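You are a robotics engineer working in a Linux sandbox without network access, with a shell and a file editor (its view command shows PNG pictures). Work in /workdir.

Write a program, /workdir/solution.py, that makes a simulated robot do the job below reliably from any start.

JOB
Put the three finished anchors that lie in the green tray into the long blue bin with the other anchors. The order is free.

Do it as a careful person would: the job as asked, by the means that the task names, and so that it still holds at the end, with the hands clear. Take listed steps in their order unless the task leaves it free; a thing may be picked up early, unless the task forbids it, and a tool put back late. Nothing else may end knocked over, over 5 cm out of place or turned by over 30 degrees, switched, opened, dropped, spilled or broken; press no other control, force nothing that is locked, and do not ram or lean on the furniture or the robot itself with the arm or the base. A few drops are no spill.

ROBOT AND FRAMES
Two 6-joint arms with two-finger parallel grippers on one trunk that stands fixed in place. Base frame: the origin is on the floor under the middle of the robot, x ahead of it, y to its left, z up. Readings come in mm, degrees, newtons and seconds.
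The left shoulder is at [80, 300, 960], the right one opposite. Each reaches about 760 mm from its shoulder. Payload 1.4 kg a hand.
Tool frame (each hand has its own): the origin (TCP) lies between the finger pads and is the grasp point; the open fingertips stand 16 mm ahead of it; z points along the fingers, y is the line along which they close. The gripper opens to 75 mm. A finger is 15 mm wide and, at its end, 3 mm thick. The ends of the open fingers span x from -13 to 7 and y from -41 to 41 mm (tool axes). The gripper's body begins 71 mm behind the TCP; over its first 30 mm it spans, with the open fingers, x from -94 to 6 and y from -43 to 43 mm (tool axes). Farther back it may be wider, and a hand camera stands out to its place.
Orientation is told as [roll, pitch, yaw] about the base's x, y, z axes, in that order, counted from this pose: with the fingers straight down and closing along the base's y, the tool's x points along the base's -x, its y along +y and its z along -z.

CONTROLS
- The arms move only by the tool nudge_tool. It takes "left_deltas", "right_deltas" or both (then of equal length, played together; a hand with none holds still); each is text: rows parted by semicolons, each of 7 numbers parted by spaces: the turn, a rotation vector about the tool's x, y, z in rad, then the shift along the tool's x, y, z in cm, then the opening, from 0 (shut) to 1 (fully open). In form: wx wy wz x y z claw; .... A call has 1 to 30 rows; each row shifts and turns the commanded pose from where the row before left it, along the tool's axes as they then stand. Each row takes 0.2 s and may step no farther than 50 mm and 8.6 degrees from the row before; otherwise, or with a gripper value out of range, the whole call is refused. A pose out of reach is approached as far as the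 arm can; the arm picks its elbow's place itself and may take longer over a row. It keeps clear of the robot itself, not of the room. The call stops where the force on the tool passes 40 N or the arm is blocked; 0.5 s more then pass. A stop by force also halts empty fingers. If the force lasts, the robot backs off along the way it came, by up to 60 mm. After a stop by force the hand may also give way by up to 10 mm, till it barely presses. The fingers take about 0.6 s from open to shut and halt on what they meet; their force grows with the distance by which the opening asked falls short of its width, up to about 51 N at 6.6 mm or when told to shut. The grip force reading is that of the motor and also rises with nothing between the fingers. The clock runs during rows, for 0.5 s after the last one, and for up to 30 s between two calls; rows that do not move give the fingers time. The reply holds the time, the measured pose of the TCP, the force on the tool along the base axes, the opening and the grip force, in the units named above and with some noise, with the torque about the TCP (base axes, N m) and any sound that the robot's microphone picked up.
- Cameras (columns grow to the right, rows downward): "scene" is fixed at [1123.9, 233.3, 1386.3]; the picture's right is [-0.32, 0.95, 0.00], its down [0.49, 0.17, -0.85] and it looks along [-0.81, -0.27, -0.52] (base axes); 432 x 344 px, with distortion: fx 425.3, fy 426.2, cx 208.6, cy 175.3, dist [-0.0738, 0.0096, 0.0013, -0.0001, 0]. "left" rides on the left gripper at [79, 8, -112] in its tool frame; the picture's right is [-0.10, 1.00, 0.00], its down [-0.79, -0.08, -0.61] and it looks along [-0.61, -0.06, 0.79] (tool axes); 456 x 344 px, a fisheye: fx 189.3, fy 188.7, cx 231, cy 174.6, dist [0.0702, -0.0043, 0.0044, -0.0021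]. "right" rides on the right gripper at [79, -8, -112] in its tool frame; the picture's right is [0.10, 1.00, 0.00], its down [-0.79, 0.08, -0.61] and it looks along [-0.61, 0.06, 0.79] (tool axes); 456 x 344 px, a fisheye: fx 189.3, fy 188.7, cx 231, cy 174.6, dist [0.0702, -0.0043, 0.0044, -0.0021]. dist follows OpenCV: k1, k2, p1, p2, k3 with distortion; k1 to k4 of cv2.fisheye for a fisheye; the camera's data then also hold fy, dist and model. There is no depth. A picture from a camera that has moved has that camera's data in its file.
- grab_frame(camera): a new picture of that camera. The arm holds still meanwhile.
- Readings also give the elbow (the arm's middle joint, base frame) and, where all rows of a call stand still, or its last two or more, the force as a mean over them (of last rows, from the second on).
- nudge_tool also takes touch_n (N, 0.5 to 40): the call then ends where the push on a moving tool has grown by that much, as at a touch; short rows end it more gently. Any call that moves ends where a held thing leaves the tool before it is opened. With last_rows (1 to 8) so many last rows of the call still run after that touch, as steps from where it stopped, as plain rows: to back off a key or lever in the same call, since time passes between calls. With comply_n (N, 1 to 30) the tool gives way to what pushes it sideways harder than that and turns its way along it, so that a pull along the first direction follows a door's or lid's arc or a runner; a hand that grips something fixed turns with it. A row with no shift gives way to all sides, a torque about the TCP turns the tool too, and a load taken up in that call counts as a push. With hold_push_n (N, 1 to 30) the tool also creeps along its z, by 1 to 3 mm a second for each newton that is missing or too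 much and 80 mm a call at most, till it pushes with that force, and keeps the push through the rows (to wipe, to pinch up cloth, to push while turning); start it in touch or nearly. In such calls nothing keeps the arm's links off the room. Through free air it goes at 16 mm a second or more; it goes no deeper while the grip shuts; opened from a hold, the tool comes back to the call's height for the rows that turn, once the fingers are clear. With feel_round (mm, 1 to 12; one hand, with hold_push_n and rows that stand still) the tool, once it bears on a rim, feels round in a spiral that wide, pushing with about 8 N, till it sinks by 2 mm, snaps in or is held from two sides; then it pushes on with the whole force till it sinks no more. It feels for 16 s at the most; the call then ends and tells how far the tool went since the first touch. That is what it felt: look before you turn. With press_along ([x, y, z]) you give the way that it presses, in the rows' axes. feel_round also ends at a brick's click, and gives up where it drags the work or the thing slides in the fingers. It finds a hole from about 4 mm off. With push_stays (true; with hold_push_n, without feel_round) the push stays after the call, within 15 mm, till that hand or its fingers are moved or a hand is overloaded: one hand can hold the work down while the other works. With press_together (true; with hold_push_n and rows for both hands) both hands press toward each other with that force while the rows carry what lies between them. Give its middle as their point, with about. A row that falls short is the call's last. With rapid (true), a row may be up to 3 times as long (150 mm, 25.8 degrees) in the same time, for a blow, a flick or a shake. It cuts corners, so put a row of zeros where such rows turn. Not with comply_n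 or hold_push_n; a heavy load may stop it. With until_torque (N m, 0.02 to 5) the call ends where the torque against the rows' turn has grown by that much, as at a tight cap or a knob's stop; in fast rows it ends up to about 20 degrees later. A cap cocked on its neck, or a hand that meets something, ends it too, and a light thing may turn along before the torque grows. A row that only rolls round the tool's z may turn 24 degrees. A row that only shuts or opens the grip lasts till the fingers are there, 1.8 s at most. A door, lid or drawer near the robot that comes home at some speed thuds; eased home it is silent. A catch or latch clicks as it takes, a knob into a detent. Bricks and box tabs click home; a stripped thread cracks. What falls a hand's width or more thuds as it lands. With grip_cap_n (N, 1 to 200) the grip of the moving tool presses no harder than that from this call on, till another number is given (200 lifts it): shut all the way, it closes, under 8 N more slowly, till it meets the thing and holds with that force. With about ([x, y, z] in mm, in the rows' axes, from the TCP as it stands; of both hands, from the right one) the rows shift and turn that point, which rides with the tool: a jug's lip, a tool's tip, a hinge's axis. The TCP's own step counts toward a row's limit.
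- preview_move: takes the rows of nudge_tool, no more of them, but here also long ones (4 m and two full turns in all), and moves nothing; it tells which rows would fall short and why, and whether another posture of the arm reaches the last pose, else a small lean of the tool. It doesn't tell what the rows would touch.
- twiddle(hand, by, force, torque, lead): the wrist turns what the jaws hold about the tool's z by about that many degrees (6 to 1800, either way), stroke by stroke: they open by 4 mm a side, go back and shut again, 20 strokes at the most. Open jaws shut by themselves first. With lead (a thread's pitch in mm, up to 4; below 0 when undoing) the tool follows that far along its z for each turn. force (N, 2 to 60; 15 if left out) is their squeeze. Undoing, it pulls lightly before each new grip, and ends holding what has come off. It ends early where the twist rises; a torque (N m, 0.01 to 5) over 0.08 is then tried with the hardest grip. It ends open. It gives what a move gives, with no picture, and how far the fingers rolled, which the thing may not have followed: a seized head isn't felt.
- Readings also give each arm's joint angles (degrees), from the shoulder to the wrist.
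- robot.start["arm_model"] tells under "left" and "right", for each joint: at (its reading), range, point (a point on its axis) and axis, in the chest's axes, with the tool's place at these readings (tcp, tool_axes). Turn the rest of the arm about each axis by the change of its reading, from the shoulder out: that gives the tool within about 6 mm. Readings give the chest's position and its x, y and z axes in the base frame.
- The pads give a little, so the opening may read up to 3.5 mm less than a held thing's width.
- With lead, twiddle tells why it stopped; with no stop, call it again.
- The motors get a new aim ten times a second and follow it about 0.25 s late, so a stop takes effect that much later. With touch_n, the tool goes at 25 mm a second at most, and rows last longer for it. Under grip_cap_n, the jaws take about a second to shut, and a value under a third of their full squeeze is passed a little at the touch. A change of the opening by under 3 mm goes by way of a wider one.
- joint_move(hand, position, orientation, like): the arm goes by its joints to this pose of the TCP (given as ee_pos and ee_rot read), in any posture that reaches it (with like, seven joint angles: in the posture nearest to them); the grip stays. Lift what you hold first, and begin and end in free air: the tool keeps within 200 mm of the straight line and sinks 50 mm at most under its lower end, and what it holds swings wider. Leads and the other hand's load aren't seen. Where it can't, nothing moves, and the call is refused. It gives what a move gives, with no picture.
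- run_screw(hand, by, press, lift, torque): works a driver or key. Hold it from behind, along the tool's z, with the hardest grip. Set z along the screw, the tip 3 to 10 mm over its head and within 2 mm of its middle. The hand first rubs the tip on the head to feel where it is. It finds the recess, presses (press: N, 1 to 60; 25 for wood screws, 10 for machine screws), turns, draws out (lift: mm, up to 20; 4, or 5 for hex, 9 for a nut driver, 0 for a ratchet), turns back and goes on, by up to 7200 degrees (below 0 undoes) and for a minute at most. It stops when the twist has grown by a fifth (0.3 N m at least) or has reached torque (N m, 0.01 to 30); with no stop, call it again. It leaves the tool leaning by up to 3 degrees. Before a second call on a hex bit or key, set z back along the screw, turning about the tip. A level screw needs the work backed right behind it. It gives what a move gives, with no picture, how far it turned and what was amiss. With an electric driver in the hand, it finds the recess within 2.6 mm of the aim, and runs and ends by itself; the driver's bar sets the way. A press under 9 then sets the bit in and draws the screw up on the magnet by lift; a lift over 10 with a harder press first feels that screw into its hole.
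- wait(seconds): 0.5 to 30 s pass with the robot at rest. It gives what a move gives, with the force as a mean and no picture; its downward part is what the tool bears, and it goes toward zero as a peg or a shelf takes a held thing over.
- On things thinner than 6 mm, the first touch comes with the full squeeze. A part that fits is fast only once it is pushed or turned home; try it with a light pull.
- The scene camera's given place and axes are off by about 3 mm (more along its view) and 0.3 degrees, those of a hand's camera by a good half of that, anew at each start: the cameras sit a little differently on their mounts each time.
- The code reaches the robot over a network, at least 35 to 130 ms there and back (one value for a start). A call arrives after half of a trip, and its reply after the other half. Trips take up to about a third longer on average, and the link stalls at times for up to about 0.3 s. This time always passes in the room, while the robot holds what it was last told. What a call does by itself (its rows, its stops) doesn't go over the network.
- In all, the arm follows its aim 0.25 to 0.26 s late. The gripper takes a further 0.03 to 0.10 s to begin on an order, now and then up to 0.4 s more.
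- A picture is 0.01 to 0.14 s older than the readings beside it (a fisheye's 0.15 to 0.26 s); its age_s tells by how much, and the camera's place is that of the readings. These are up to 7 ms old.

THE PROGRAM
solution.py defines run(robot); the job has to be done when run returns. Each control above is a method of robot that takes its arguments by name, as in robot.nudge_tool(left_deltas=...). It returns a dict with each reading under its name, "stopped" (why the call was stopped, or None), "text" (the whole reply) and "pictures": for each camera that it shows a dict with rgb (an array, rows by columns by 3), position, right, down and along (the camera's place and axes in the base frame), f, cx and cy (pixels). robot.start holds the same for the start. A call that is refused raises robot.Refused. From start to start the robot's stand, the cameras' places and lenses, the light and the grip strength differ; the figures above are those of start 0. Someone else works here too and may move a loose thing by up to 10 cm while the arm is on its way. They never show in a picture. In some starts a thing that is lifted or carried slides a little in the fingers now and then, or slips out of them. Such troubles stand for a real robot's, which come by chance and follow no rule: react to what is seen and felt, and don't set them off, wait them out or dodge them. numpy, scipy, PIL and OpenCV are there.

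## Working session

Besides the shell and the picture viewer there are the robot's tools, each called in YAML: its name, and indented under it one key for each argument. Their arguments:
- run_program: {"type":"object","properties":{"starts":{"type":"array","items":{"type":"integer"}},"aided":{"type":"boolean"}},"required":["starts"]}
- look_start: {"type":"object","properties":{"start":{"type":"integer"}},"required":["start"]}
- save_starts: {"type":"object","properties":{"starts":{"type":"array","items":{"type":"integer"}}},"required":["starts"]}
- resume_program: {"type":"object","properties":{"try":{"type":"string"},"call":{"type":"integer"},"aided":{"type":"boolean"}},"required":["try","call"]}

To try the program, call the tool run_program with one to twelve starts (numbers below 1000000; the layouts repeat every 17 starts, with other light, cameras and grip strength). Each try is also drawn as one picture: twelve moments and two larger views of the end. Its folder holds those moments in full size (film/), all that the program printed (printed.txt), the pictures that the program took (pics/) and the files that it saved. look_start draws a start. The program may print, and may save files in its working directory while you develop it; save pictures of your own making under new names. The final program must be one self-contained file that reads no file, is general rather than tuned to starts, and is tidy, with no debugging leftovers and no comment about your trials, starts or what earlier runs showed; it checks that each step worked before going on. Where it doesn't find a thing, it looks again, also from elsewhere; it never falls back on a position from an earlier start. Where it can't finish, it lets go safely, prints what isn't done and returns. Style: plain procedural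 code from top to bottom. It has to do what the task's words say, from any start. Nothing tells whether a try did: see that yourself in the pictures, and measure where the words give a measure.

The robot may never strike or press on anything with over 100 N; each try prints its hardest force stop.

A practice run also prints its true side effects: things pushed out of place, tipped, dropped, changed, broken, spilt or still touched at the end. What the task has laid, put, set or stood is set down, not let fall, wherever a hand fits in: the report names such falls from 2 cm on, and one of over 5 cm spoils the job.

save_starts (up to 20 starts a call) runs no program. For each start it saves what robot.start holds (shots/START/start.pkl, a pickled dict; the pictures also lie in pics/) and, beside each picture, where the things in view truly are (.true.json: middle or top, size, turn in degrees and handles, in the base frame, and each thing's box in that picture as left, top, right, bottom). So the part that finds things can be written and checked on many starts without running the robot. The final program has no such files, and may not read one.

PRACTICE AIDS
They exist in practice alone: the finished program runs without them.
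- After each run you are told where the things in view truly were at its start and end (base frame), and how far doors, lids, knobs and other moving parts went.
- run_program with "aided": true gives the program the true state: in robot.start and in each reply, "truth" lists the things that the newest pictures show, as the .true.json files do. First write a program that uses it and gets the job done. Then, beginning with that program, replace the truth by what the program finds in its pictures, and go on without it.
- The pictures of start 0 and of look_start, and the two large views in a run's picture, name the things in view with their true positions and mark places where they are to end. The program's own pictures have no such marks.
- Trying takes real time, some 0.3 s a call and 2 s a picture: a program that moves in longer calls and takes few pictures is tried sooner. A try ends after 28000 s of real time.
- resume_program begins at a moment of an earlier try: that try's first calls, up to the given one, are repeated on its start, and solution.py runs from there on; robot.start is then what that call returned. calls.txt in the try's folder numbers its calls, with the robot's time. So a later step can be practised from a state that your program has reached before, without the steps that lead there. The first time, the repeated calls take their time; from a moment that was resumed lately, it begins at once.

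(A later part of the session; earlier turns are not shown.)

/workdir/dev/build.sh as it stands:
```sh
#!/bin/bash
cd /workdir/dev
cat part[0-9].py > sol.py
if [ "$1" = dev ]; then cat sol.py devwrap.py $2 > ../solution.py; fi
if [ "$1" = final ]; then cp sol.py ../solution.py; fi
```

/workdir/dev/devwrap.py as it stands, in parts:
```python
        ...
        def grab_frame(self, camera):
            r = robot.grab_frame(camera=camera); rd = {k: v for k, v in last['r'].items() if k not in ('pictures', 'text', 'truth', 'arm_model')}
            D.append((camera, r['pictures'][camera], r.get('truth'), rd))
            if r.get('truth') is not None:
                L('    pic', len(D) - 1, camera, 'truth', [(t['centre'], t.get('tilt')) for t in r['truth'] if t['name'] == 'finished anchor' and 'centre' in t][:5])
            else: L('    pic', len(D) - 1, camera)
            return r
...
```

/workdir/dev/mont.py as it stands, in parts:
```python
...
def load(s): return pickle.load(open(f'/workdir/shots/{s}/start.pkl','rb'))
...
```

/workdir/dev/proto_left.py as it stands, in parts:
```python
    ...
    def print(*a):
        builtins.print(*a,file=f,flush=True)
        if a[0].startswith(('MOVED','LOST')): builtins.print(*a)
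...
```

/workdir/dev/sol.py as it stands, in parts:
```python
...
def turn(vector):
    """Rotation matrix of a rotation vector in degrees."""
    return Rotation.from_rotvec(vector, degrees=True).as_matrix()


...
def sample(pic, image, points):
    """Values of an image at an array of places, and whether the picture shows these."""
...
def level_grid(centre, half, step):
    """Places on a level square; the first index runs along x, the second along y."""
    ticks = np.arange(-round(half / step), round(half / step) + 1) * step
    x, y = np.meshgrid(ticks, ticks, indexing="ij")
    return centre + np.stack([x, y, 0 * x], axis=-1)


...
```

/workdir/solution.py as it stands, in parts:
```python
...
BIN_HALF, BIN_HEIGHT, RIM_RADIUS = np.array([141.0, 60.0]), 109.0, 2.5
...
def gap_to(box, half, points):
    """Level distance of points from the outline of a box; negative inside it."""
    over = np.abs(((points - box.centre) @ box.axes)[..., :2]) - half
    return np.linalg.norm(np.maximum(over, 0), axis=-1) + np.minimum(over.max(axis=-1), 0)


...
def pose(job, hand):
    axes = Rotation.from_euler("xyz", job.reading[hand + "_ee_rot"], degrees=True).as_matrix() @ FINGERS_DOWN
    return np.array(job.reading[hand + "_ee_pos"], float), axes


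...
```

View /workdir/dev/heap_cmp.png

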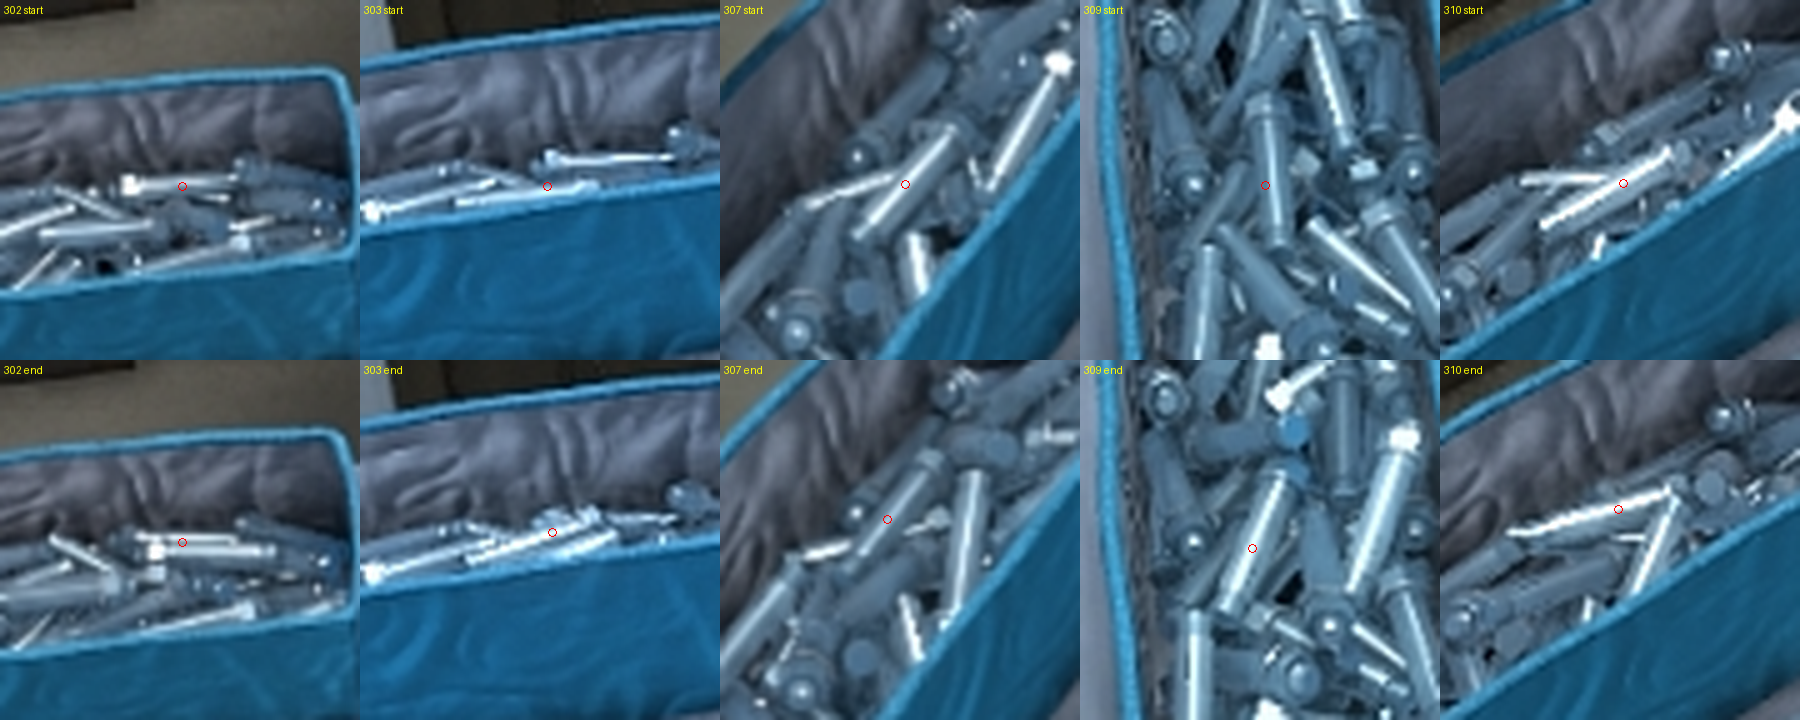

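```bash
cd /workdir && python3 - <<'E'
import json,glob,numpy as np
a=np.radians(-45);u=np.array([np.cos(a),np.sin(a)]);v=np.array([-u[1],u[0]])
H=[]
ns=[]
for f in sorted(glob.glob('shots/*/**/*.true.json',recursive=True)):
    d=json.load(open(f)); d=d if isinstance(d,list) else d.get('things',d)
    ns.append(len(d))
    b=[t for t in d if t['name']=='blue fabric bin' and 'centre' in t]
    if not b: continue
    c=np.array(b[0]['centre'][:2])
    for t in d:
        if t['name']=='finished anchor' and 'centre' in t:
            p=np.array(t['centre']); q=np.array([(p[:2]-c)@u,(p[:2]-c)@v,p[2]])
            if abs(q[1])<70 and abs(q[0])<150 and not any(np.linalg.norm(q-h[0])<4 for h in H): H.append((q,t['yaw'],t.get('tilt'),t.get('foot_top_z')))
print(max(ns),len(H))
for q,y,t,z in sorted(H,key=lambda h:-h[0][2])[:26]: print(q.round(),'axis vs bin',round((y+90+45+90)%180-90),'tilt',t,z)
E
ls dev/*.py; cat dev/hook_rim.py | head -30
```

```text
16 28
[ 47. -13. 809.] axis vs bin 7 tilt 77 [786.0, 831.0]
[ -7.  -8. 806.] axis vs bin 1 tilt 92 [790.0, 822.0]
[-51.  16. 806.] axis vs bin 7 tilt 85 [790.0, 822.0]
[-95.  25. 805.] axis vs bin 27 tilt 99 [786.0, 825.0]
[ 42.  38. 802.] axis vs bin 17 tilt 96 [786.0, 818.0]
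[ 61. -41. 798.] axis vs bin -11 tilt 106 [777.0, 819.0]
[-49. -14. 798.] axis vs bin -59 tilt 130 [764.0, 831.0]
[ -1. -28. 793.] axis vs bin -39 tilt 100 [772.0, 813.0]
[ 39.   5. 792.] axis vs bin 47 tilt 96 [775.0, 808.0]
[-41. -44. 791.] axis vs bin 50 tilt 76 [769.0, 813.0]
[-99. -24. 791.] axis vs bin -44 tilt 123 [761.0, 820.0]
[-95.  25. 791.] axis vs bin -49 tilt 94 [774.0, 809.0]
[ 40.  28. 790.] axis vs bin 25 tilt 100 [770.0, 810.0]
[-36.  22. 790.] axis vs bin 9 tilt 89 [775.0, 805.0]
[ 79. -25. 789.] axis vs bin -46 tilt 120 [760.0, 819.0]
[ 46. -11. 788.] axis vs bin 2 tilt 140 [751.0, 825.0]
[112.  29. 787.] axis vs bin -74 tilt 148 [747.0, 826.0]
[116. -21. 786.] axis vs bin 70 tilt 96 [768.0, 803.0]
[ -1. -15. 784.] axis vs bin -29 tilt 70 [758.0, 811.0]
[-101.   -4.  784.] axis vs bin 15 tilt 65 [755.0, 813.0]
[-103.  -47.  781.] axis vs bin -89 tilt 51 [749.0, 814.0]
[ 10.  14. 780.] axis vs bin -76 tilt 79 [760.0, 799.0]
[-122.    1.  777.] axis vs bin 87 tilt 82 [757.0, 797.0]
[-13. -22. 774.] axis vs bin 84 tilt 111 [748.0, 800.0]
[-41. -47. 773.] axis vs bin 15 tilt 108 [747.0, 799.0]
[ 55. -40. 763.] axis vs bin 12 tilt 86 [748.0, 778.0]
dev/ana.py
dev/cam.py
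dev/devwrap.py
dev/exp1.py
dev/feel.py
dev/gt.py
dev/hook_blind.py
dev/hook_drop.py
dev/hook_fall.py
dev/hook_mix.py
dev/hook_rim.py
dev/kin.py
dev/lib0.py
dev/mont.py
dev/part1.py
dev/part2.py
dev/part3.py
dev/part4.py
dev/proto_left.py
dev/sol.py
dev/t1.py
dev/t10.py
dev/t11.py
dev/t12.py
dev/t13.py
dev/t14.py
dev/t15.py
dev/t16.py
dev/t17.py
dev/t18.py
dev/t19.py
dev/t2.py
dev/t20.py
dev/t3.py
dev/t4.py
dev/t5.py
dev/t6.py
dev/t7.py
dev/t8.py
dev/t9.py
dev/tray.py
dev/truth.py
dev/view.py

def HOOK(G, L):
    lt = G['lay_on_table']; st = {'n': 0}
    def lay_on_table(job, hand, spot):
        st['n'] += 1
        k = int(job.robot.start['pictures']['scene']['rgb'].sum())
        if st['n'] in (1, 3, 5):
            v = [-62, -64, 62, -66, -93][(k + st['n'] // 2) % 5]
            spot = SimpleNamespace(centre=job.tray.centre + job.tray.axes @ [-40 if v > 0 else -20, v, 0], yaw=bearing(job.tray.axes[:, 0]) + (k % 7 - 3) * 3)
            L('RIMLAY', v, spot.centre); lt(job, hand, spot); return None
        return lt(job, hand, spot)
    G['lay_on_table'] = lay_on_table
```

```bash
cd /workdir/dev && cp ../solution.py final_v1.py && cat > hook_heap.py <<'E'

def HOOK(G, L):
    import pickle
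    st = {'on': False, 'rec': []}
    lb, pl = G['lay_in_bin'], G['play']
    def lay_in_bin(job):
        st['on'] = True; lb(job); st['on'] = False
        pickle.dump(st['rec'], open('heap.pkl', 'wb'))
    def play(job, hand, steps, **o):
        ok = pl(job, hand, steps, **o)
        p = pose(job, hand)[0]
        if st['on'] and gap_to(job.bin, BIN_HALF, p) < 0 and p[2] < job.bin.centre[2] + 70:
            r = job.robot.grab_frame(camera='right')
            st['rec'].append((job.stowed, p, job.aim[hand].copy(), job.reading['right_gripper_width'], job.reading['right_contact_force'], r.get('truth')))
        return ok
    G['lay_in_bin'] = lay_in_bin; G['play'] = play
E
./build.sh dev hook_heap.py
```

```text
(no output)
```

run_program:
  starts: [309,303,310]
  aided: true

```text
start 309: the program ran to its end; ended at 351 s after 404 calls; force stops 0; side effects: none; picture: runs/027_start309/film.png
truly, at the start (base frame, mm): finished anchor middle [477.0, 232.0, 763.0], turned -134.0 degrees; finished anchor middle [517.0, 191.0, 763.0], turned 45.0 degrees; finished anchor middle [554.0, 143.0, 763.0], turned 98.0 degrees; finished anchor middle [479.0, -193.0, 791.0], turned 95.0 degrees; finished anchor middle [477.0, -195.0, 773.0], turned -120.0 degrees; finished anchor middle [518.0, -210.0, 793.0], turned 6.0 degrees; finished anchor middle [433.0, -151.0, 781.0], turned 136.0 degrees; finished anchor middle [553.0, -263.0, 798.0], turned -146.0 degrees; finished anchor middle [494.0, -166.0, 798.0], turned 166.0 degrees; finished anchor middle [528.0, -192.0, 806.0], turned -134.0 degrees; finished anchor middle [516.0, -210.0, 763.0], turned -122.0 degrees; finished anchor middle [452.0, -138.0, 791.0], turned 1.0 degrees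; finished anchor middle [514.0, -197.0, 774.0], turned -51.0 degrees; finished anchor middle [528.0, -200.0, 784.0], turned -164.0 degrees; finished anchor middle [549.0, -257.0, 763.0], turned -123.0 degrees; finished anchor middle [563.0, -234.0, 809.0], turned 52.0 degrees
truly, at the end (base frame, mm): finished anchor middle [484.0, -177.0, 797.0], turned -58.0 degrees; finished anchor middle [536.0, -174.0, 808.0], turned 53.0 degrees; finished anchor middle [543.0, -198.0, 813.0], turned -161.0 degrees; finished anchor middle [479.0, -193.0, 790.0], turned 108.0 degrees; finished anchor middle [553.0, -265.0, 797.0], turned -143.0 degrees; finished anchor middle [477.0, -195.0, 773.0], turned -120.0 degrees; finished anchor middle [516.0, -209.0, 793.0], turned 2.0 degrees; finished anchor middle [433.0, -151.0, 781.0], turned 133.0 degrees; finished anchor middle [524.0, -196.0, 806.0], turned -137.0 degrees; finished anchor middle [549.0, -258.0, 763.0], turned -123.0 degrees; finished anchor middle [516.0, -211.0, 763.0], turned -121.0 degrees; finished anchor middle [577.0, -266.0, 789.0], turned -1.0 degrees; finished anchor middle [563.0, -235.0, 807.0], turned 51.0 degrees; finished anchor middle [450.0, -139.0, 790.0], turned 1.0 degrees; finished anchor middle [497.0, -165.0, 792.0], turned 162.0 degrees; finished anchor middle [564.0, -231.0, 788.0], turned -135.0 degrees
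Done: 3 anchors set down in the bin, 0 slipped into it.

start 303: the program ran to its end; ended at 350 s after 380 calls; force stops 0; side effects: none; picture: runs/027_start303/film.png
truly, at the start (base frame, mm): finished anchor middle [513.0, 197.0, 763.0], turned -134.0 degrees; finished anchor middle [552.0, 156.0, 763.0], turned 45.0 degrees; finished anchor middle [590.0, 108.0, 763.0], turned 98.0 degrees; finished anchor middle [515.0, -228.0, 791.0], turned 95.0 degrees; finished anchor middle [469.0, -186.0, 781.0], turned 136.0 degrees; finished anchor middle [487.0, -174.0, 791.0], turned 1.0 degrees; finished anchor middle [529.0, -201.0, 798.0], turned 166.0 degrees; finished anchor middle [553.0, -245.0, 793.0], turned 6.0 degrees; finished anchor middle [563.0, -228.0, 806.0], turned -134.0 degrees; finished anchor middle [589.0, -299.0, 798.0], turned -146.0 degrees; blue fabric bin middle [574.0, -226.0, 806.0], turned -135.0 degrees; finished anchor middle [525.0, -141.0, 805.0], turned 72.0 degrees; finished anchor middle [599.0, -269.0, 809.0], turned 52.0 degrees; finished anchor middle [599.0, -266.0, 788.0], turned -133.0 degrees; green checking tray middle [552.0, 156.0, 758.0], turned -135.0 degrees; finished anchor middle [631.0, -229.0, 802.0], turned -118.0 degrees
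truly, at the end (base frame, mm): finished anchor middle [546.0, -188.0, 815.0], turned -66.0 degrees; finished anchor middle [605.0, -227.0, 812.0], turned 41.0 degrees; finished anchor middle [568.0, -229.0, 812.0], turned 149.0 degrees; finished anchor middle [515.0, -228.0, 790.0], turned 97.0 degrees; finished anchor middle [469.0, -186.0, 781.0], turned 135.0 degrees; finished anchor middle [552.0, -234.0, 805.0], turned 55.0 degrees; finished anchor middle [487.0, -174.0, 790.0], turned 1.0 degrees; finished anchor middle [528.0, -201.0, 797.0], turned 168.0 degrees; finished anchor middle [589.0, -299.0, 798.0], turned -146.0 degrees; finished anchor middle [598.0, -270.0, 808.0], turned 52.0 degrees; blue fabric bin middle [574.0, -226.0, 806.0], turned -135.0 degrees; finished anchor middle [524.0, -140.0, 806.0], turned 76.0 degrees; finished anchor middle [642.0, -323.0, 786.0], turned 115.0 degrees; green checking tray middle [549.0, 161.0, 758.0], turned -135.0 degrees; finished anchor middle [674.0, -285.0, 786.0], turned -30.0 degrees; red box lid middle [717.0, -454.0, 819.0], turned -138.0 degrees
Done: 3 anchors set down in the bin, 0 slipped into it.

start 310: the program ran to its end; ended at 313 s after 396 calls; force stops 0; side effects: none; picture: runs/027_start310/film.png
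truly, at the start (base frame, mm): finished anchor middle [442.0, 197.0, 763.0], turned -134.0 degrees; finished anchor middle [481.0, 156.0, 763.0], turned 45.0 degrees; finished anchor middle [519.0, 108.0, 763.0], turned 98.0 degrees; finished anchor middle [444.0, -228.0, 791.0], turned 95.0 degrees; finished anchor middle [482.0, -245.0, 793.0], turned 6.0 degrees; finished anchor middle [441.0, -230.0, 773.0], turned -120.0 degrees; finished anchor middle [493.0, -228.0, 806.0], turned -134.0 degrees; finished anchor middle [458.0, -201.0, 798.0], turned 166.0 degrees; finished anchor middle [398.0, -186.0, 781.0], turned 136.0 degrees; finished anchor middle [518.0, -299.0, 798.0], turned -146.0 degrees; finished anchor middle [492.0, -236.0, 784.0], turned -164.0 degrees; finished anchor middle [417.0, -174.0, 791.0], turned 1.0 degrees; finished anchor middle [528.0, -269.0, 809.0], turned 52.0 degrees; blue fabric bin middle [503.0, -226.0, 806.0], turned -135.0 degrees; finished anchor middle [478.0, -179.0, 806.0], turned 52.0 degrees; finished anchor middle [419.0, -184.0, 763.0], turned -131.0 degrees
truly, at the end (base frame, mm): finished anchor middle [472.0, -188.0, 812.0], turned -123.0 degrees; finished anchor middle [504.0, -256.0, 815.0], turned -129.0 degrees; finished anchor middle [497.0, -218.0, 815.0], turned -131.0 degrees; finished anchor middle [443.0, -229.0, 791.0], turned 119.0 degrees; finished anchor middle [518.0, -299.0, 797.0], turned -146.0 degrees; finished anchor middle [441.0, -230.0, 773.0], turned -120.0 degrees; finished anchor middle [482.0, -243.0, 792.0], turned 5.0 degrees; finished anchor middle [398.0, -186.0, 781.0], turned 131.0 degrees; finished anchor middle [491.0, -227.0, 806.0], turned -132.0 degrees; finished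 anchor middle [528.0, -270.0, 808.0], turned 54.0 degrees; finished anchor middle [542.0, -301.0, 789.0], turned -1.0 degrees; finished anchor middle [460.0, -200.0, 791.0], turned 177.0 degrees; finished anchor middle [415.0, -174.0, 790.0], turned 2.0 degrees; finished anchor middle [529.0, -266.0, 788.0], turned -134.0 degrees; blue fabric bin middle [504.0, -226.0, 806.0], turned -135.0 degrees; finished anchor middle [535.0, -250.0, 792.0], turned 92.0 degrees
Done: 3 anchors set down in the bin, 0 slipped into it.
```

```bash
cd /workdir/dev && cat > heap.py <<'E'
import pickle,glob,sys,numpy as np
np.set_printoptions(suppress=True,precision=0,linewidth=200)
a=np.radians(-45);u=np.array([np.cos(a),np.sin(a)]);v=np.array([-u[1],u[0]])
for f in sorted(glob.glob(f'../runs/{sys.argv[1]}_*/heap.pkl')):
    R=pickle.load(open(f,'rb')); print(f)
    c=next(np.array(t['centre'][:2]) for r in R for t in r[5] if t['name']=='blue fabric bin' and 'centre' in t)
    known=[]
    for n,p,aim,w,F,T in R:
        A=[(np.array([(np.array(t['centre'][:2])-c)@u,(np.array(t['centre'][:2])-c)@v,t['centre'][2]]),t['yaw'],t.get('tilt')) for t in T if t['name']=='finished anchor' and 'centre' in t]
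        ch=[]
        for q,y,t in A:
            if q[2]>832: continue
            d=[np.linalg.norm(q-k[0]) for k in known]
            if d and min(d)<8:
                i=int(np.argmin(d))
                if d[i]>1.9 or abs(y-known[i][1])>8: ch.append(f'{q}y{y:.0f}'); known[i]=(q,y,t)
            else:
                known.append((q,y,t))
                if n or p[2]<850: ch.append(f'+{q}y{y:.0f}')
        if p[2]<858 or ch: print(n,f'z{p[2]:.0f} lag{p[2]-aim[2]:.0f} w{w:.0f} F{F[2]:.0f}',*[x for x in ch if not x.startswith('+') or float(x.split(']')[0].split()[-1])>795])
E
python3 heap.py 027 | head -110
```

```text
../runs/027_start303/heap.pkl
0 z854 lag4 w14 F-0
0 z852 lag5 w14 F1
0 z850 lag6 w14 F2
0 z845 lag4 w14 F1 +[-54.   4. 832.]y-134
0 z844 lag6 w14 F2
0 z844 lag8 w14 F2 [-53.   5. 831.]y-134
0 z843 lag11 w14 F3 [-52.   7. 830.]y-135
0 z844 lag2 w14 F0
0 z844 lag2 w28 F0 +[-47.  12. 821.]y-6
0 z899 lag-9 w28 F-3 [-46.  16. 819.]y22
1 z902 lag-10 w13 F1 [-288.  255.  763.]y121
1 z909 lag3 w13 F-2 +[ 48. -13. 808.]y52 +[ 42.  38. 802.]y-118
1 z873 lag7 w13 F2
1 z856 lag8 w14 F1
1 z853 lag8 w14 F1
1 z850 lag8 w14 F1
1 z847 lag8 w14 F2 +[-10.   4. 832.]y30
1 z845 lag9 w14 F2
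1 z844 lag11 w14 F2 [-10.   4. 829.]y39
1 z842 lag12 w14 F3 [ -9.   5. 828.]y49
1 z841 lag14 w14 F3
1 z839 lag15 w14 F2 [-45.  16. 820.]y13 [ -8.   4. 825.]y61
1 z837 lag16 w14 F3 [ -8.   4. 823.]y67
1 z835 lag17 w14 F4 [ -6.   5. 822.]y76
1 z834 lag19 w14 F4 [-45.  13. 820.]y20
1 z833 lag21 w14 F6 [ -5.   6. 820.]y81
1 z832 lag23 w14 F6
1 z835 lag5 w14 F-1 [ -6.   5. 821.]y82 [ -8. -10. 806.]y-134
1 z837 lag7 w27 F1 [-46.  11. 817.]y-15 [ -3.   3. 818.]y159 [ -8. -13. 807.]y-132
1 z904 lag-6 w27 F-4 [-46.   6. 815.]y-66 +[ -4.  -6. 814.]y108 +[-10. -21. 805.]y57
2 z905 lag-6 w13 F1 [-57.  40. 791.]y-19
2 z910 lag6 w13 F-4 +[ 62. -41. 798.]y-146
2 z868 lag6 w14 F2
2 z856 lag7 w14 F2
2 z852 lag6 w14 F1
2 z849 lag6 w14 F2
2 z846 lag6 w14 F-0
2 z844 lag7 w14 F1 +[ 23.   3. 831.]y-159
2 z843 lag9 w14 F1
2 z841 lag10 w14 F2 [ 25.   5. 829.]y-158 [ -4.  -5. 813.]y142
2 z840 lag12 w14 F3 [ -4.  -5. 812.]y151 [ 43.  36. 803.]y-119 [ 40.  28. 790.]y-102
2 z838 lag13 w14 F4 [ 25.   6. 826.]y-158 [ -3.  -6. 812.]y165 [ 40.  26. 790.]y-89
2 z838 lag16 w14 F5
2 z838 lag19 w14 F6
2 z839 lag5 w14 F0
2 z840 lag6 w28 F-0 [ 26.  11. 824.]y47 [ -3.  -6. 812.]y153 [ 41.  27. 790.]y-99
2 z913 lag6 w28 F-2 +[ 23.  21. 812.]y41
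../runs/027_start309/heap.pkl
0 z856 lag1 w14 F1
0 z853 lag1 w14 F1
0 z851 lag2 w14 F0
0 z849 lag3 w14 F1
0 z846 lag3 w14 F-0
0 z843 lag3 w14 F1
0 z840 lag3 w14 F2 +[-52.  -2. 832.]y-130
0 z840 lag6 w14 F2
0 z839 lag8 w14 F3 [-57.  40. 791.]y-23
0 z838 lag10 w14 F3 [-52.  -1. 830.]y-130 [-52.  17. 805.]y51 [-96.  27. 805.]y73
0 z836 lag11 w14 F4 [-52.  -2. 828.]y-130 [-48. -16. 796.]y167 [-40. -45. 790.]y120
0 z835 lag13 w14 F4
0 z830 lag11 w14 F4 +[-51.   4. 822.]y-130 [-53.  22. 802.]y43 [-47. -12. 793.]y164 +[-96.  35. 805.]y-137
0 z828 lag12 w14 F4 [-96.  37. 805.]y-126 [-57.  40. 790.]y-14
0 z828 lag15 w14 F4 [-51.   6. 820.]y-130
0 z826 lag16 w14 F5 [-52.   6. 818.]y-129 [-54.  24. 801.]y40 [-48. -11. 791.]y163 [-37.  21. 788.]y52 [-55.  17. 774.]y177 [-40. -45. 790.]y111
0 z825 lag18 w14 F5
0 z828 lag-1 w14 F-0 [-54.   1. 820.]y-129 [-95.  23. 791.]y-8
0 z828 lag0 w28 F1 +[-60. -12. 805.]y-71
0 z892 lag-12 w28 F-1 [-57. -18. 803.]y-64
1 z907 lag4 w13 F-2 +[ 47. -13. 808.]y54 +[ 43.  37. 801.]y-117
1 z866 lag4 w13 F1
1 z859 lag6 w14 F1
1 z856 lag5 w14 F1
1 z852 lag5 w14 F1
1 z849 lag5 w14 F0
1 z847 lag6 w14 F1
1 z844 lag5 w14 F1
1 z841 lag6 w14 F0
1 z838 lag6 w14 F1 +[-13.   4. 830.]y16
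1 z835 lag6 w14 F1 [-55. -20. 803.]y-65 [-11.   4. 827.]y16
1 z833 lag6 w14 F1 [-12.   4. 824.]y16
1 z830 lag6 w14 F1 [-12.   4. 822.]y15
1 z829 lag9 w14 F2 [-11.   6. 821.]y14
1 z827 lag9 w14 F2 [-11.   7. 819.]y11
1 z825 lag11 w14 F2
1 z825 lag14 w14 F3 [-11.   8. 817.]y8
1 z824 lag16 w14 F4
1 z826 lag4 w14 F-1
1 z828 lag6 w28 F-0 +[-49. -29. 797.]y-59 +[-14.  10. 809.]y65 [ -6. -13. 807.]y-130
2 z914 lag-4 w13 F-2 [-100.  -26.  790.]y1
2 z905 lag4 w13 F-3
2 z867 lag6 w13 F1
2 z855 lag6 w14 F0
2 z852 lag6 w14 F2
2 z850 lag6 w14 F2
2 z848 lag7 w14 F1
2 z845 lag7 w14 F1
2 z842 lag7 w14 F1
2 z838 lag6 w14 F1 +[ 16.   3. 830.]y-1
2 z836 lag8 w14 F1 [ 16.   3. 828.]y-1
2 z833 lag8 w14 F1 [ 16.   3. 826.]y-1
2 z831 lag8 w14 F2 [ 16.   3. 823.]y-1
2 z830 lag10 w14 F4
2 z829 lag12 w14 F3
2 z829 lag15 w14 F4
2 z830 lag2 w14 F-0 [-14.  10. 808.]y56
2 z833 lag4 w28 F0 [ 12.  -1. 817.]y42 [ -4. -29. 793.]y2
2 z897 lag-8 w28 F-2 [  8.  -2. 813.]y-161 [ -7. -14. 806.]y-137
../runs/027_start310/heap.pkl
0 z858 lag7 w14 F0
```

```bash
cd /workdir/dev && cat > hook_places.py <<'E'

def HOOK(G, L):
    import pickle
    G['BIN_PLACES'] = PLACES_UNDER_TEST
    st = {'on': False, 'rec': []}
    lb, so, rt = G['lay_in_bin'], G['set_opening'], G['rise_to']
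    def snap(job):
        r = job.robot.grab_frame(camera='right')
        st['rec'].append((job.stowed, pose(job, 'right')[0], job.aim['right'].copy(), job.reading['right_gripper_width'], job.reading['right_contact_force'], r.get('truth')))
    def lay_in_bin(job):
        st['on'] = True; lb(job); st['on'] = False; snap(job)
        pickle.dump(st['rec'], open('heap.pkl', 'wb'))
    def set_opening(job, hand, o, **k):
        if st['on']: snap(job)
        so(job, hand, o, **k)
    G['lay_in_bin'] = lay_in_bin; G['set_opening'] = set_opening
E
(echo "PLACES_UNDER_TEST = (-80.0, -15.0, 60.0)"; cat hook_places.py) > hook_tmp.py; ./build.sh dev hook_tmp.py
```

```text
(no output)
```

run_program:
  starts: [301,307,306,309,302,303]
  aided: true

```text
start 301: the program ran to its end; ended at 313 s after 331 calls; force stops 0; side effects: none; picture: runs/028_start301/film.png
truly, at the start (base frame, mm): finished anchor middle [442.0, 197.0, 763.0], turned -134.0 degrees; finished anchor middle [481.0, 156.0, 763.0], turned 45.0 degrees; finished anchor middle [519.0, 108.0, 763.0], turned 98.0 degrees; finished anchor middle [444.0, -228.0, 791.0], turned 95.0 degrees; finished anchor middle [482.0, -245.0, 793.0], turned 6.0 degrees; finished anchor middle [441.0, -230.0, 773.0], turned -120.0 degrees; finished anchor middle [493.0, -228.0, 806.0], turned -134.0 degrees; finished anchor middle [458.0, -201.0, 798.0], turned 166.0 degrees; finished anchor middle [398.0, -186.0, 781.0], turned 136.0 degrees; finished anchor middle [518.0, -299.0, 798.0], turned -146.0 degrees; finished anchor middle [492.0, -236.0, 784.0], turned -164.0 degrees; finished anchor middle [417.0, -174.0, 791.0], turned 1.0 degrees; finished anchor middle [528.0,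 -269.0, 809.0], turned 52.0 degrees; blue fabric bin middle [503.0, -226.0, 806.0], turned -135.0 degrees; finished anchor middle [478.0, -179.0, 806.0], turned 52.0 degrees; finished anchor middle [528.0, -266.0, 788.0], turned -133.0 degrees
truly, at the end (base frame, mm): finished anchor middle [434.0, -184.0, 789.0], turned 168.0 degrees; finished anchor middle [539.0, -266.0, 823.0], turned 103.0 degrees; finished anchor middle [502.0, -213.0, 809.0], turned -127.0 degrees; finished anchor middle [444.0, -229.0, 790.0], turned 105.0 degrees; finished anchor middle [518.0, -300.0, 798.0], turned -145.0 degrees; finished anchor middle [441.0, -230.0, 773.0], turned -119.0 degrees; finished anchor middle [482.0, -244.0, 793.0], turned 4.0 degrees; finished anchor middle [398.0, -186.0, 781.0], turned 133.0 degrees; finished anchor middle [488.0, -226.0, 805.0], turned -137.0 degrees; finished anchor middle [528.0, -270.0, 808.0], turned 56.0 degrees; finished anchor middle [542.0, -301.0, 789.0], turned -1.0 degrees; finished anchor middle [462.0, -200.0, 792.0], turned 163.0 degrees; finished anchor middle [414.0, -174.0, 789.0], turned 4.0 degrees; finished anchor middle [492.0, -235.0, 784.0], turned -166.0 degrees; finished anchor middle [529.0, -266.0, 788.0], turned -134.0 degrees; blue fabric bin middle [504.0, -226.0, 806.0], turned -135.0 degrees
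Done: 3 anchors set down in the bin, 0 slipped into it.

start 307: the program ran to its end; ended at 328 s after 334 calls; force stops 0; side effects: none; picture: runs/028_start307/film.png
truly, at the start (base frame, mm): finished anchor middle [442.0, 197.0, 763.0], turned -134.0 degrees; finished anchor middle [481.0, 156.0, 763.0], turned 45.0 degrees; finished anchor middle [519.0, 108.0, 763.0], turned 98.0 degrees; finished anchor middle [444.0, -228.0, 791.0], turned 95.0 degrees; finished anchor middle [482.0, -245.0, 793.0], turned 6.0 degrees; finished anchor middle [441.0, -230.0, 773.0], turned -120.0 degrees; finished anchor middle [493.0, -228.0, 806.0], turned -134.0 degrees; finished anchor middle [458.0, -201.0, 798.0], turned 166.0 degrees; finished anchor middle [518.0, -299.0, 798.0], turned -146.0 degrees; finished anchor middle [398.0, -186.0, 781.0], turned 136.0 degrees; finished anchor middle [492.0, -236.0, 784.0], turned -164.0 degrees; finished anchor middle [528.0, -269.0, 809.0], turned 52.0 degrees; finished anchor middle [417.0, -174.0, 791.0], turned 1.0 degrees; blue fabric bin middle [503.0, -226.0, 806.0], turned -135.0 degrees; finished anchor middle [514.0, -293.0, 763.0], turned -123.0 degrees; finished anchor middle [528.0, -266.0, 788.0], turned -133.0 degrees
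truly, at the end (base frame, mm): finished anchor middle [439.0, -189.0, 798.0], turned -164.0 degrees; finished anchor middle [551.0, -298.0, 815.0], turned -99.0 degrees; finished anchor middle [509.0, -216.0, 809.0], turned -125.0 degrees; finished anchor middle [444.0, -228.0, 790.0], turned 98.0 degrees; finished anchor middle [518.0, -300.0, 798.0], turned -144.0 degrees; finished anchor middle [441.0, -230.0, 773.0], turned -120.0 degrees; finished anchor middle [482.0, -245.0, 793.0], turned 5.0 degrees; finished anchor middle [398.0, -186.0, 781.0], turned 135.0 degrees; finished anchor middle [492.0, -228.0, 806.0], turned -132.0 degrees; finished anchor middle [528.0, -270.0, 808.0], turned 61.0 degrees; finished anchor middle [542.0, -301.0, 789.0], turned -1.0 degrees; finished anchor middle [463.0, -201.0, 794.0], turned 167.0 degrees; finished anchor middle [492.0, -235.0, 784.0], turned -166.0 degrees; finished anchor middle [414.0, -173.0, 790.0], turned 4.0 degrees; finished anchor middle [529.0, -266.0, 788.0], turned -134.0 degrees; blue fabric bin middle [504.0, -226.0, 806.0], turned -135.0 degrees
Done: 3 anchors set down in the bin, 0 slipped into it.

start 306: the program ran to its end; ended at 360 s after 331 calls; force stops 0; side effects: none; picture: runs/028_start306/film.png
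truly, at the start (base frame, mm): finished anchor middle [477.0, 232.0, 763.0], turned -134.0 degrees; finished anchor middle [517.0, 191.0, 763.0], turned 45.0 degrees; finished anchor middle [554.0, 143.0, 763.0], turned 98.0 degrees; finished anchor middle [479.0, -193.0, 791.0], turned 95.0 degrees; finished anchor middle [518.0, -210.0, 793.0], turned 6.0 degrees; finished anchor middle [433.0, -151.0, 781.0], turned 136.0 degrees; finished anchor middle [553.0, -263.0, 798.0], turned -146.0 degrees; finished anchor middle [494.0, -166.0, 798.0], turned 166.0 degrees; finished anchor middle [528.0, -192.0, 806.0], turned -134.0 degrees; finished anchor middle [452.0, -138.0, 791.0], turned 1.0 degrees; finished anchor middle [528.0, -200.0, 784.0], turned -164.0 degrees; finished anchor middle [563.0, -234.0, 809.0], turned 52.0 degrees; blue fabric bin middle [539.0, -191.0, 806.0], turned -135.0 degrees; finished anchor middle [564.0, -231.0, 788.0], turned -133.0 degrees; finished anchor middle [577.0, -265.0, 789.0], turned -1.0 degrees; green checking tray middle [516.0, 191.0, 758.0], turned -135.0 degrees
truly, at the end (base frame, mm): finished anchor middle [473.0, -154.0, 797.0], turned -160.0 degrees; finished anchor middle [583.0, -227.0, 826.0], turned 60.0 degrees; finished anchor middle [538.0, -175.0, 808.0], turned -127.0 degrees; finished anchor middle [479.0, -193.0, 790.0], turned 105.0 degrees; finished anchor middle [552.0, -266.0, 797.0], turned -142.0 degrees; finished anchor middle [516.0, -209.0, 793.0], turned 4.0 degrees; finished anchor middle [517.0, -197.0, 805.0], turned -142.0 degrees; finished anchor middle [433.0, -150.0, 781.0], turned 133.0 degrees; finished anchor middle [558.0, -241.0, 799.0], turned 64.0 degrees; finished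 anchor middle [578.0, -266.0, 789.0], turned -1.0 degrees; finished anchor middle [448.0, -137.0, 788.0], turned 6.0 degrees; finished anchor middle [498.0, -164.0, 793.0], turned 155.0 degrees; finished anchor middle [564.0, -231.0, 788.0], turned -135.0 degrees; blue fabric bin middle [539.0, -191.0, 806.0], turned -135.0 degrees; finished anchor middle [607.0, -288.0, 786.0], turned 116.0 degrees; finished anchor middle [582.0, -255.0, 777.0], turned -8.0 degrees
Done: 3 anchors set down in the bin, 0 slipped into it.

start 309: the program ran to its end; ended at 345 s after 328 calls; force stops 0; side effects: finished anchor was let fall 3 cm into its place; picture: runs/028_start309/film.png
truly, at the start (base frame, mm): finished anchor middle [477.0, 232.0, 763.0], turned -134.0 degrees; finished anchor middle [517.0, 191.0, 763.0], turned 45.0 degrees; finished anchor middle [554.0, 143.0, 763.0], turned 98.0 degrees; finished anchor middle [479.0, -193.0, 791.0], turned 95.0 degrees; finished anchor middle [477.0, -195.0, 773.0], turned -120.0 degrees; finished anchor middle [518.0, -210.0, 793.0], turned 6.0 degrees; finished anchor middle [433.0, -151.0, 781.0], turned 136.0 degrees; finished anchor middle [553.0, -263.0, 798.0], turned -146.0 degrees; finished anchor middle [494.0, -166.0, 798.0], turned 166.0 degrees; finished anchor middle [528.0, -192.0, 806.0], turned -134.0 degrees; finished anchor middle [516.0, -210.0, 763.0], turned -122.0 degrees; finished anchor middle [452.0, -138.0, 791.0], turned 1.0 degrees; finished anchor middle [514.0, -197.0, 774.0], turned -51.0 degrees; finished anchor middle [528.0, -200.0, 784.0], turned -164.0 degrees; finished anchor middle [549.0, -257.0, 763.0], turned -123.0 degrees; finished anchor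 middle [563.0, -234.0, 809.0], turned 52.0 degrees
truly, at the end (base frame, mm): finished anchor middle [475.0, -163.0, 798.0], turned -156.0 degrees; finished anchor middle [581.0, -228.0, 824.0], turned 79.0 degrees; finished anchor middle [532.0, -183.0, 809.0], turned 51.0 degrees; finished anchor middle [479.0, -193.0, 790.0], turned 100.0 degrees; finished anchor middle [553.0, -264.0, 798.0], turned -145.0 degrees; finished anchor middle [477.0, -195.0, 773.0], turned -120.0 degrees; finished anchor middle [517.0, -209.0, 793.0], turned 6.0 degrees; finished anchor middle [433.0, -151.0, 781.0], turned 137.0 degrees; finished anchor middle [522.0, -196.0, 807.0], turned -125.0 degrees; finished anchor middle [549.0, -257.0, 763.0], turned -123.0 degrees; finished anchor middle [494.0, -166.0, 797.0], turned 166.0 degrees; finished anchor middle [516.0, -210.0, 763.0], turned -122.0 degrees; finished anchor middle [577.0, -265.0, 789.0], turned -2.0 degrees; finished anchor middle [563.0, -234.0, 808.0], turned 53.0 degrees; finished anchor middle [448.0, -138.0, 789.0], turned 5.0 degrees; finished anchor middle [513.0, -197.0, 774.0], turned -51.0 degrees
Done: 3 anchors set down in the bin, 0 slipped into it.

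start 302: the program ran to its end; ended at 375 s after 347 calls; force stops 0; side effects: none; picture: runs/028_start302/film.png
truly, at the start (base frame, mm): finished anchor middle [513.0, 197.0, 763.0], turned -134.0 degrees; finished anchor middle [552.0, 156.0, 763.0], turned 45.0 degrees; finished anchor middle [590.0, 108.0, 763.0], turned 98.0 degrees; finished anchor middle [515.0, -228.0, 791.0], turned 95.0 degrees; finished anchor middle [469.0, -186.0, 781.0], turned 136.0 degrees; finished anchor middle [512.0, -230.0, 773.0], turned -120.0 degrees; finished anchor middle [487.0, -174.0, 791.0], turned 1.0 degrees; finished anchor middle [529.0, -201.0, 798.0], turned 166.0 degrees; finished anchor middle [553.0, -245.0, 793.0], turned 6.0 degrees; finished anchor middle [490.0, -184.0, 763.0], turned -131.0 degrees; finished anchor middle [563.0, -228.0, 806.0], turned -134.0 degrees; finished anchor middle [500.0, -157.0, 784.0], turned 60.0 degrees; finished anchor middle [563.0, -236.0, 784.0], turned -164.0 degrees; finished anchor middle [549.0, -179.0, 806.0], turned 52.0 degrees; finished anchor middle [589.0, -299.0, 798.0], turned -146.0 degrees; blue fabric bin middle [574.0, -226.0, 806.0], turned -135.0 degrees
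truly, at the end (base frame, mm): finished anchor middle [566.0, -222.0, 807.0], turned -114.0 degrees; finished anchor middle [518.0, -174.0, 808.0], turned -165.0 degrees; finished anchor middle [505.0, -197.0, 799.0], turned 23.0 degrees; finished anchor middle [515.0, -228.0, 790.0], turned 100.0 degrees; finished anchor middle [468.0, -186.0, 781.0], turned 133.0 degrees; finished anchor middle [555.0, -235.0, 805.0], turned -94.0 degrees; finished anchor middle [484.0, -173.0, 789.0], turned 6.0 degrees; finished anchor middle [553.0, -244.0, 793.0], turned 6.0 degrees; finished anchor middle [589.0, -300.0, 798.0], turned -146.0 degrees; finished anchor middle [533.0, -200.0, 793.0], turned 172.0 degrees; finished anchor middle [563.0, -235.0, 783.0], turned -166.0 degrees; finished anchor middle [599.0, -270.0, 808.0], turned 53.0 degrees; finished anchor middle [499.0, -157.0, 783.0], turned 55.0 degrees; finished anchor middle [613.0, -301.0, 789.0], turned -1.0 degrees; blue fabric bin middle [574.0, -226.0, 806.0], turned -135.0 degrees; finished anchor middle [599.0, -267.0, 788.0], turned -134.0 degrees
Done: 3 anchors set down in the bin, 0 slipped into it.

start 303: the program ran to its end; ended at 356 s after 324 calls; force stops 0; side effects: none; picture: runs/028_start303/film.png
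truly, at the start (base frame, mm): finished anchor middle [513.0, 197.0, 763.0], turned -134.0 degrees; finished anchor middle [552.0, 156.0, 763.0], turned 45.0 degrees; finished anchor middle [590.0, 108.0, 763.0], turned 98.0 degrees; finished anchor middle [515.0, -228.0, 791.0], turned 95.0 degrees; finished anchor middle [469.0, -186.0, 781.0], turned 136.0 degrees; finished anchor middle [487.0, -174.0, 791.0], turned 1.0 degrees; finished anchor middle [529.0, -201.0, 798.0], turned 166.0 degrees; finished anchor middle [553.0, -245.0, 793.0], turned 6.0 degrees; finished anchor middle [563.0, -228.0, 806.0], turned -134.0 degrees; finished anchor middle [589.0, -299.0, 798.0], turned -146.0 degrees; blue fabric bin middle [574.0, -226.0, 806.0], turned -135.0 degrees; finished anchor middle [525.0, -141.0, 805.0], turned 72.0 degrees; finished anchor middle [599.0, -269.0, 809.0], turned 52.0 degrees; finished anchor middle [599.0, -266.0, 788.0], turned -133.0 degrees; green checking tray middle [552.0, 156.0, 758.0], turned -135.0 degrees; finished anchor middle [631.0, -229.0, 802.0], turned -118.0 degrees
truly, at the end (base frame, mm): finished anchor middle [518.0, -163.0, 817.0], turned -110.0 degrees; finished anchor middle [500.0, -192.0, 805.0], turned -123.0 degrees; finished anchor middle [514.0, -229.0, 790.0], turned 119.0 degrees; finished anchor middle [555.0, -234.0, 805.0], turned 64.0 degrees; finished anchor middle [553.0, -245.0, 793.0], turned 5.0 degrees; finished anchor middle [529.0, -202.0, 795.0], turned 168.0 degrees; finished anchor middle [589.0, -299.0, 798.0], turned -146.0 degrees; finished anchor middle [599.0, -270.0, 808.0], turned 53.0 degrees; blue fabric bin middle [574.0, -226.0, 806.0], turned -135.0 degrees; finished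 anchor middle [526.0, -138.0, 806.0], turned 74.0 degrees; finished anchor middle [642.0, -323.0, 786.0], turned 116.0 degrees; green checking tray middle [551.0, 156.0, 758.0], turned -135.0 degrees; finished anchor middle [674.0, -285.0, 786.0], turned -30.0 degrees; red box lid middle [717.0, -454.0, 819.0], turned -138.0 degrees; red gift box middle [717.0, -454.0, 791.0], turned -138.0 degrees; steel sleeve middle [621.0, -155.0, 757.0], turned 33.0 degrees
Done: 3 anchors set down in the bin, 0 slipped into it.
```

```bash
cd /workdir && python3 - <<'E'
import glob, json, numpy as np, sys
from PIL import Image, ImageDraw
import cv2
sys.path.insert(0,'dev'); import sol
cases={302:((515,-228,791),(513,-230,791)),303:((563,-228,806),(553,-234,805)),307:((493,-228,806),(478,-233,805)),309:((528,-192,806),(523,-194,802)),310:((493,-228,806),(476,-234,806))}
M=Image.new('RGB',(361*5,361*2))
for i,(s,ps) in enumerate(cases.items()):
    fs=sorted(glob.glob(f'runs/026_start{s}/pics/*scene.png'))
    for j,f in enumerate((fs[0],fs[-1])):
        c=json.load(open(f[:-4]+'.json')); c={k:(np.array(v) if isinstance(v,list) else v) for k,v in c.items()}
        g=sol.level_grid(np.array(ps[j],float),60,1/3)
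        g=(g-ps[j])@sol.turn([0,0,-45]).T+ps[j]
        im,_=sol.sample(c,np.array(Image.open(f).convert('RGB')),g)
        im=Image.fromarray(im); d=ImageDraw.Draw(im); d.ellipse((176,176,184,184),outline='red')
        for a in (-30,30): d.line((180-150*np.sin(np.radians(a)),180-150*np.cos(np.radians(a)),180-110*np.sin(np.radians(a)),180-110*np.cos(np.radians(a))),fill='yellow'); d.line((180+150*np.sin(np.radians(a)),180+150*np.cos(np.radians(a)),180+110*np.sin(np.radians(a)),180+110*np.cos(np.radians(a))),fill='yellow')
        d.text((4,4),f'{s} {"start end".split()[j]}',fill='yellow'); M.paste(im,(361*i,361*j))
M.save('dev/heap_top.png')
E
```

```text
(no output)
```

View /workdir/dev/heap_top.png

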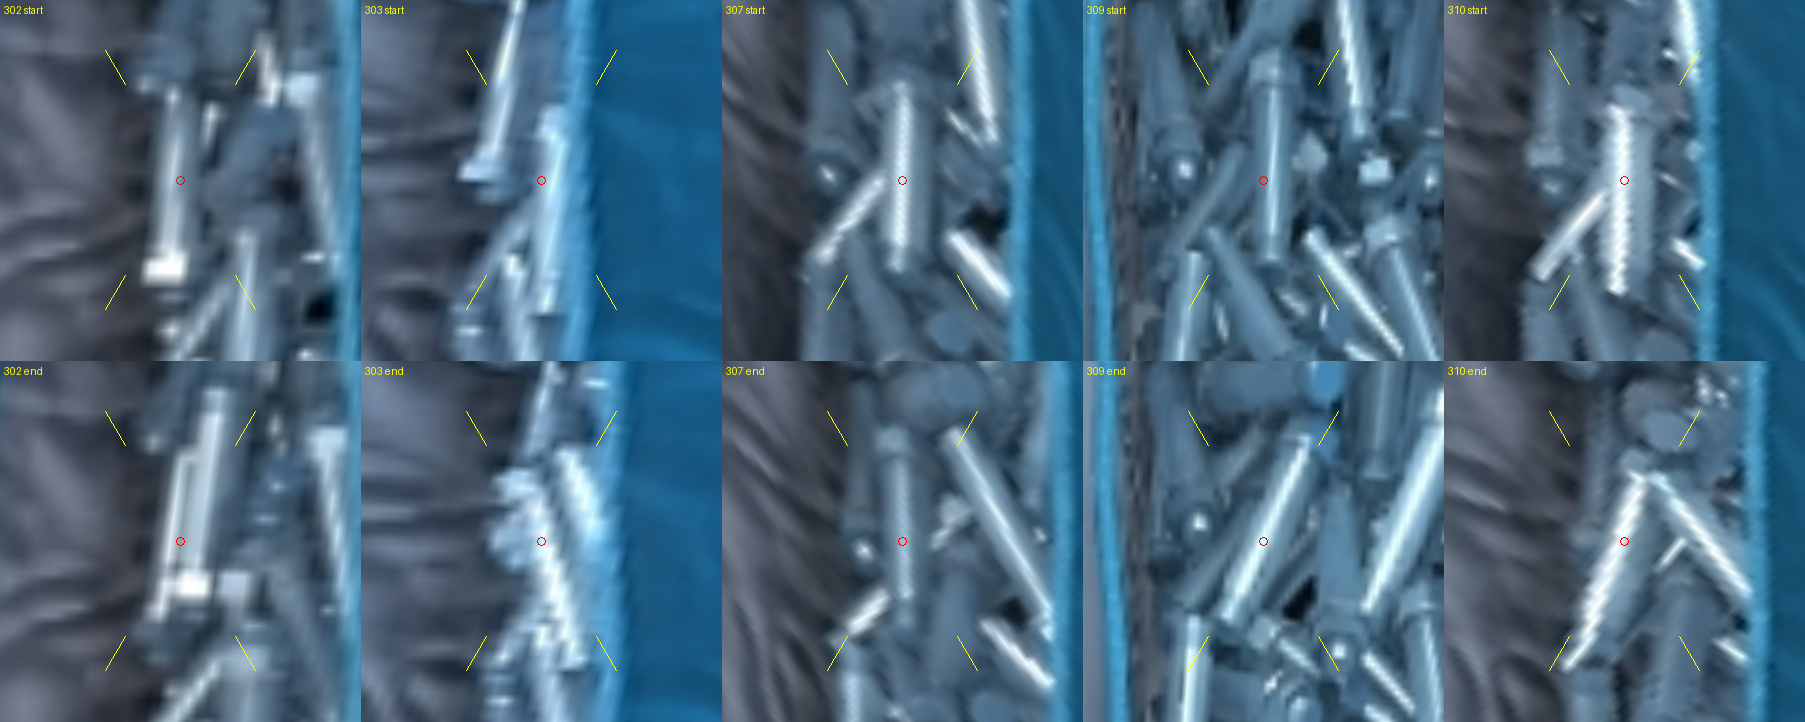

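```bash
cd /workdir/dev && ./build.sh final && cmp ../solution.py ../runs/026_start312/solution.py && echo "identical to the tested final file"
```

```text
identical to the tested final file
```

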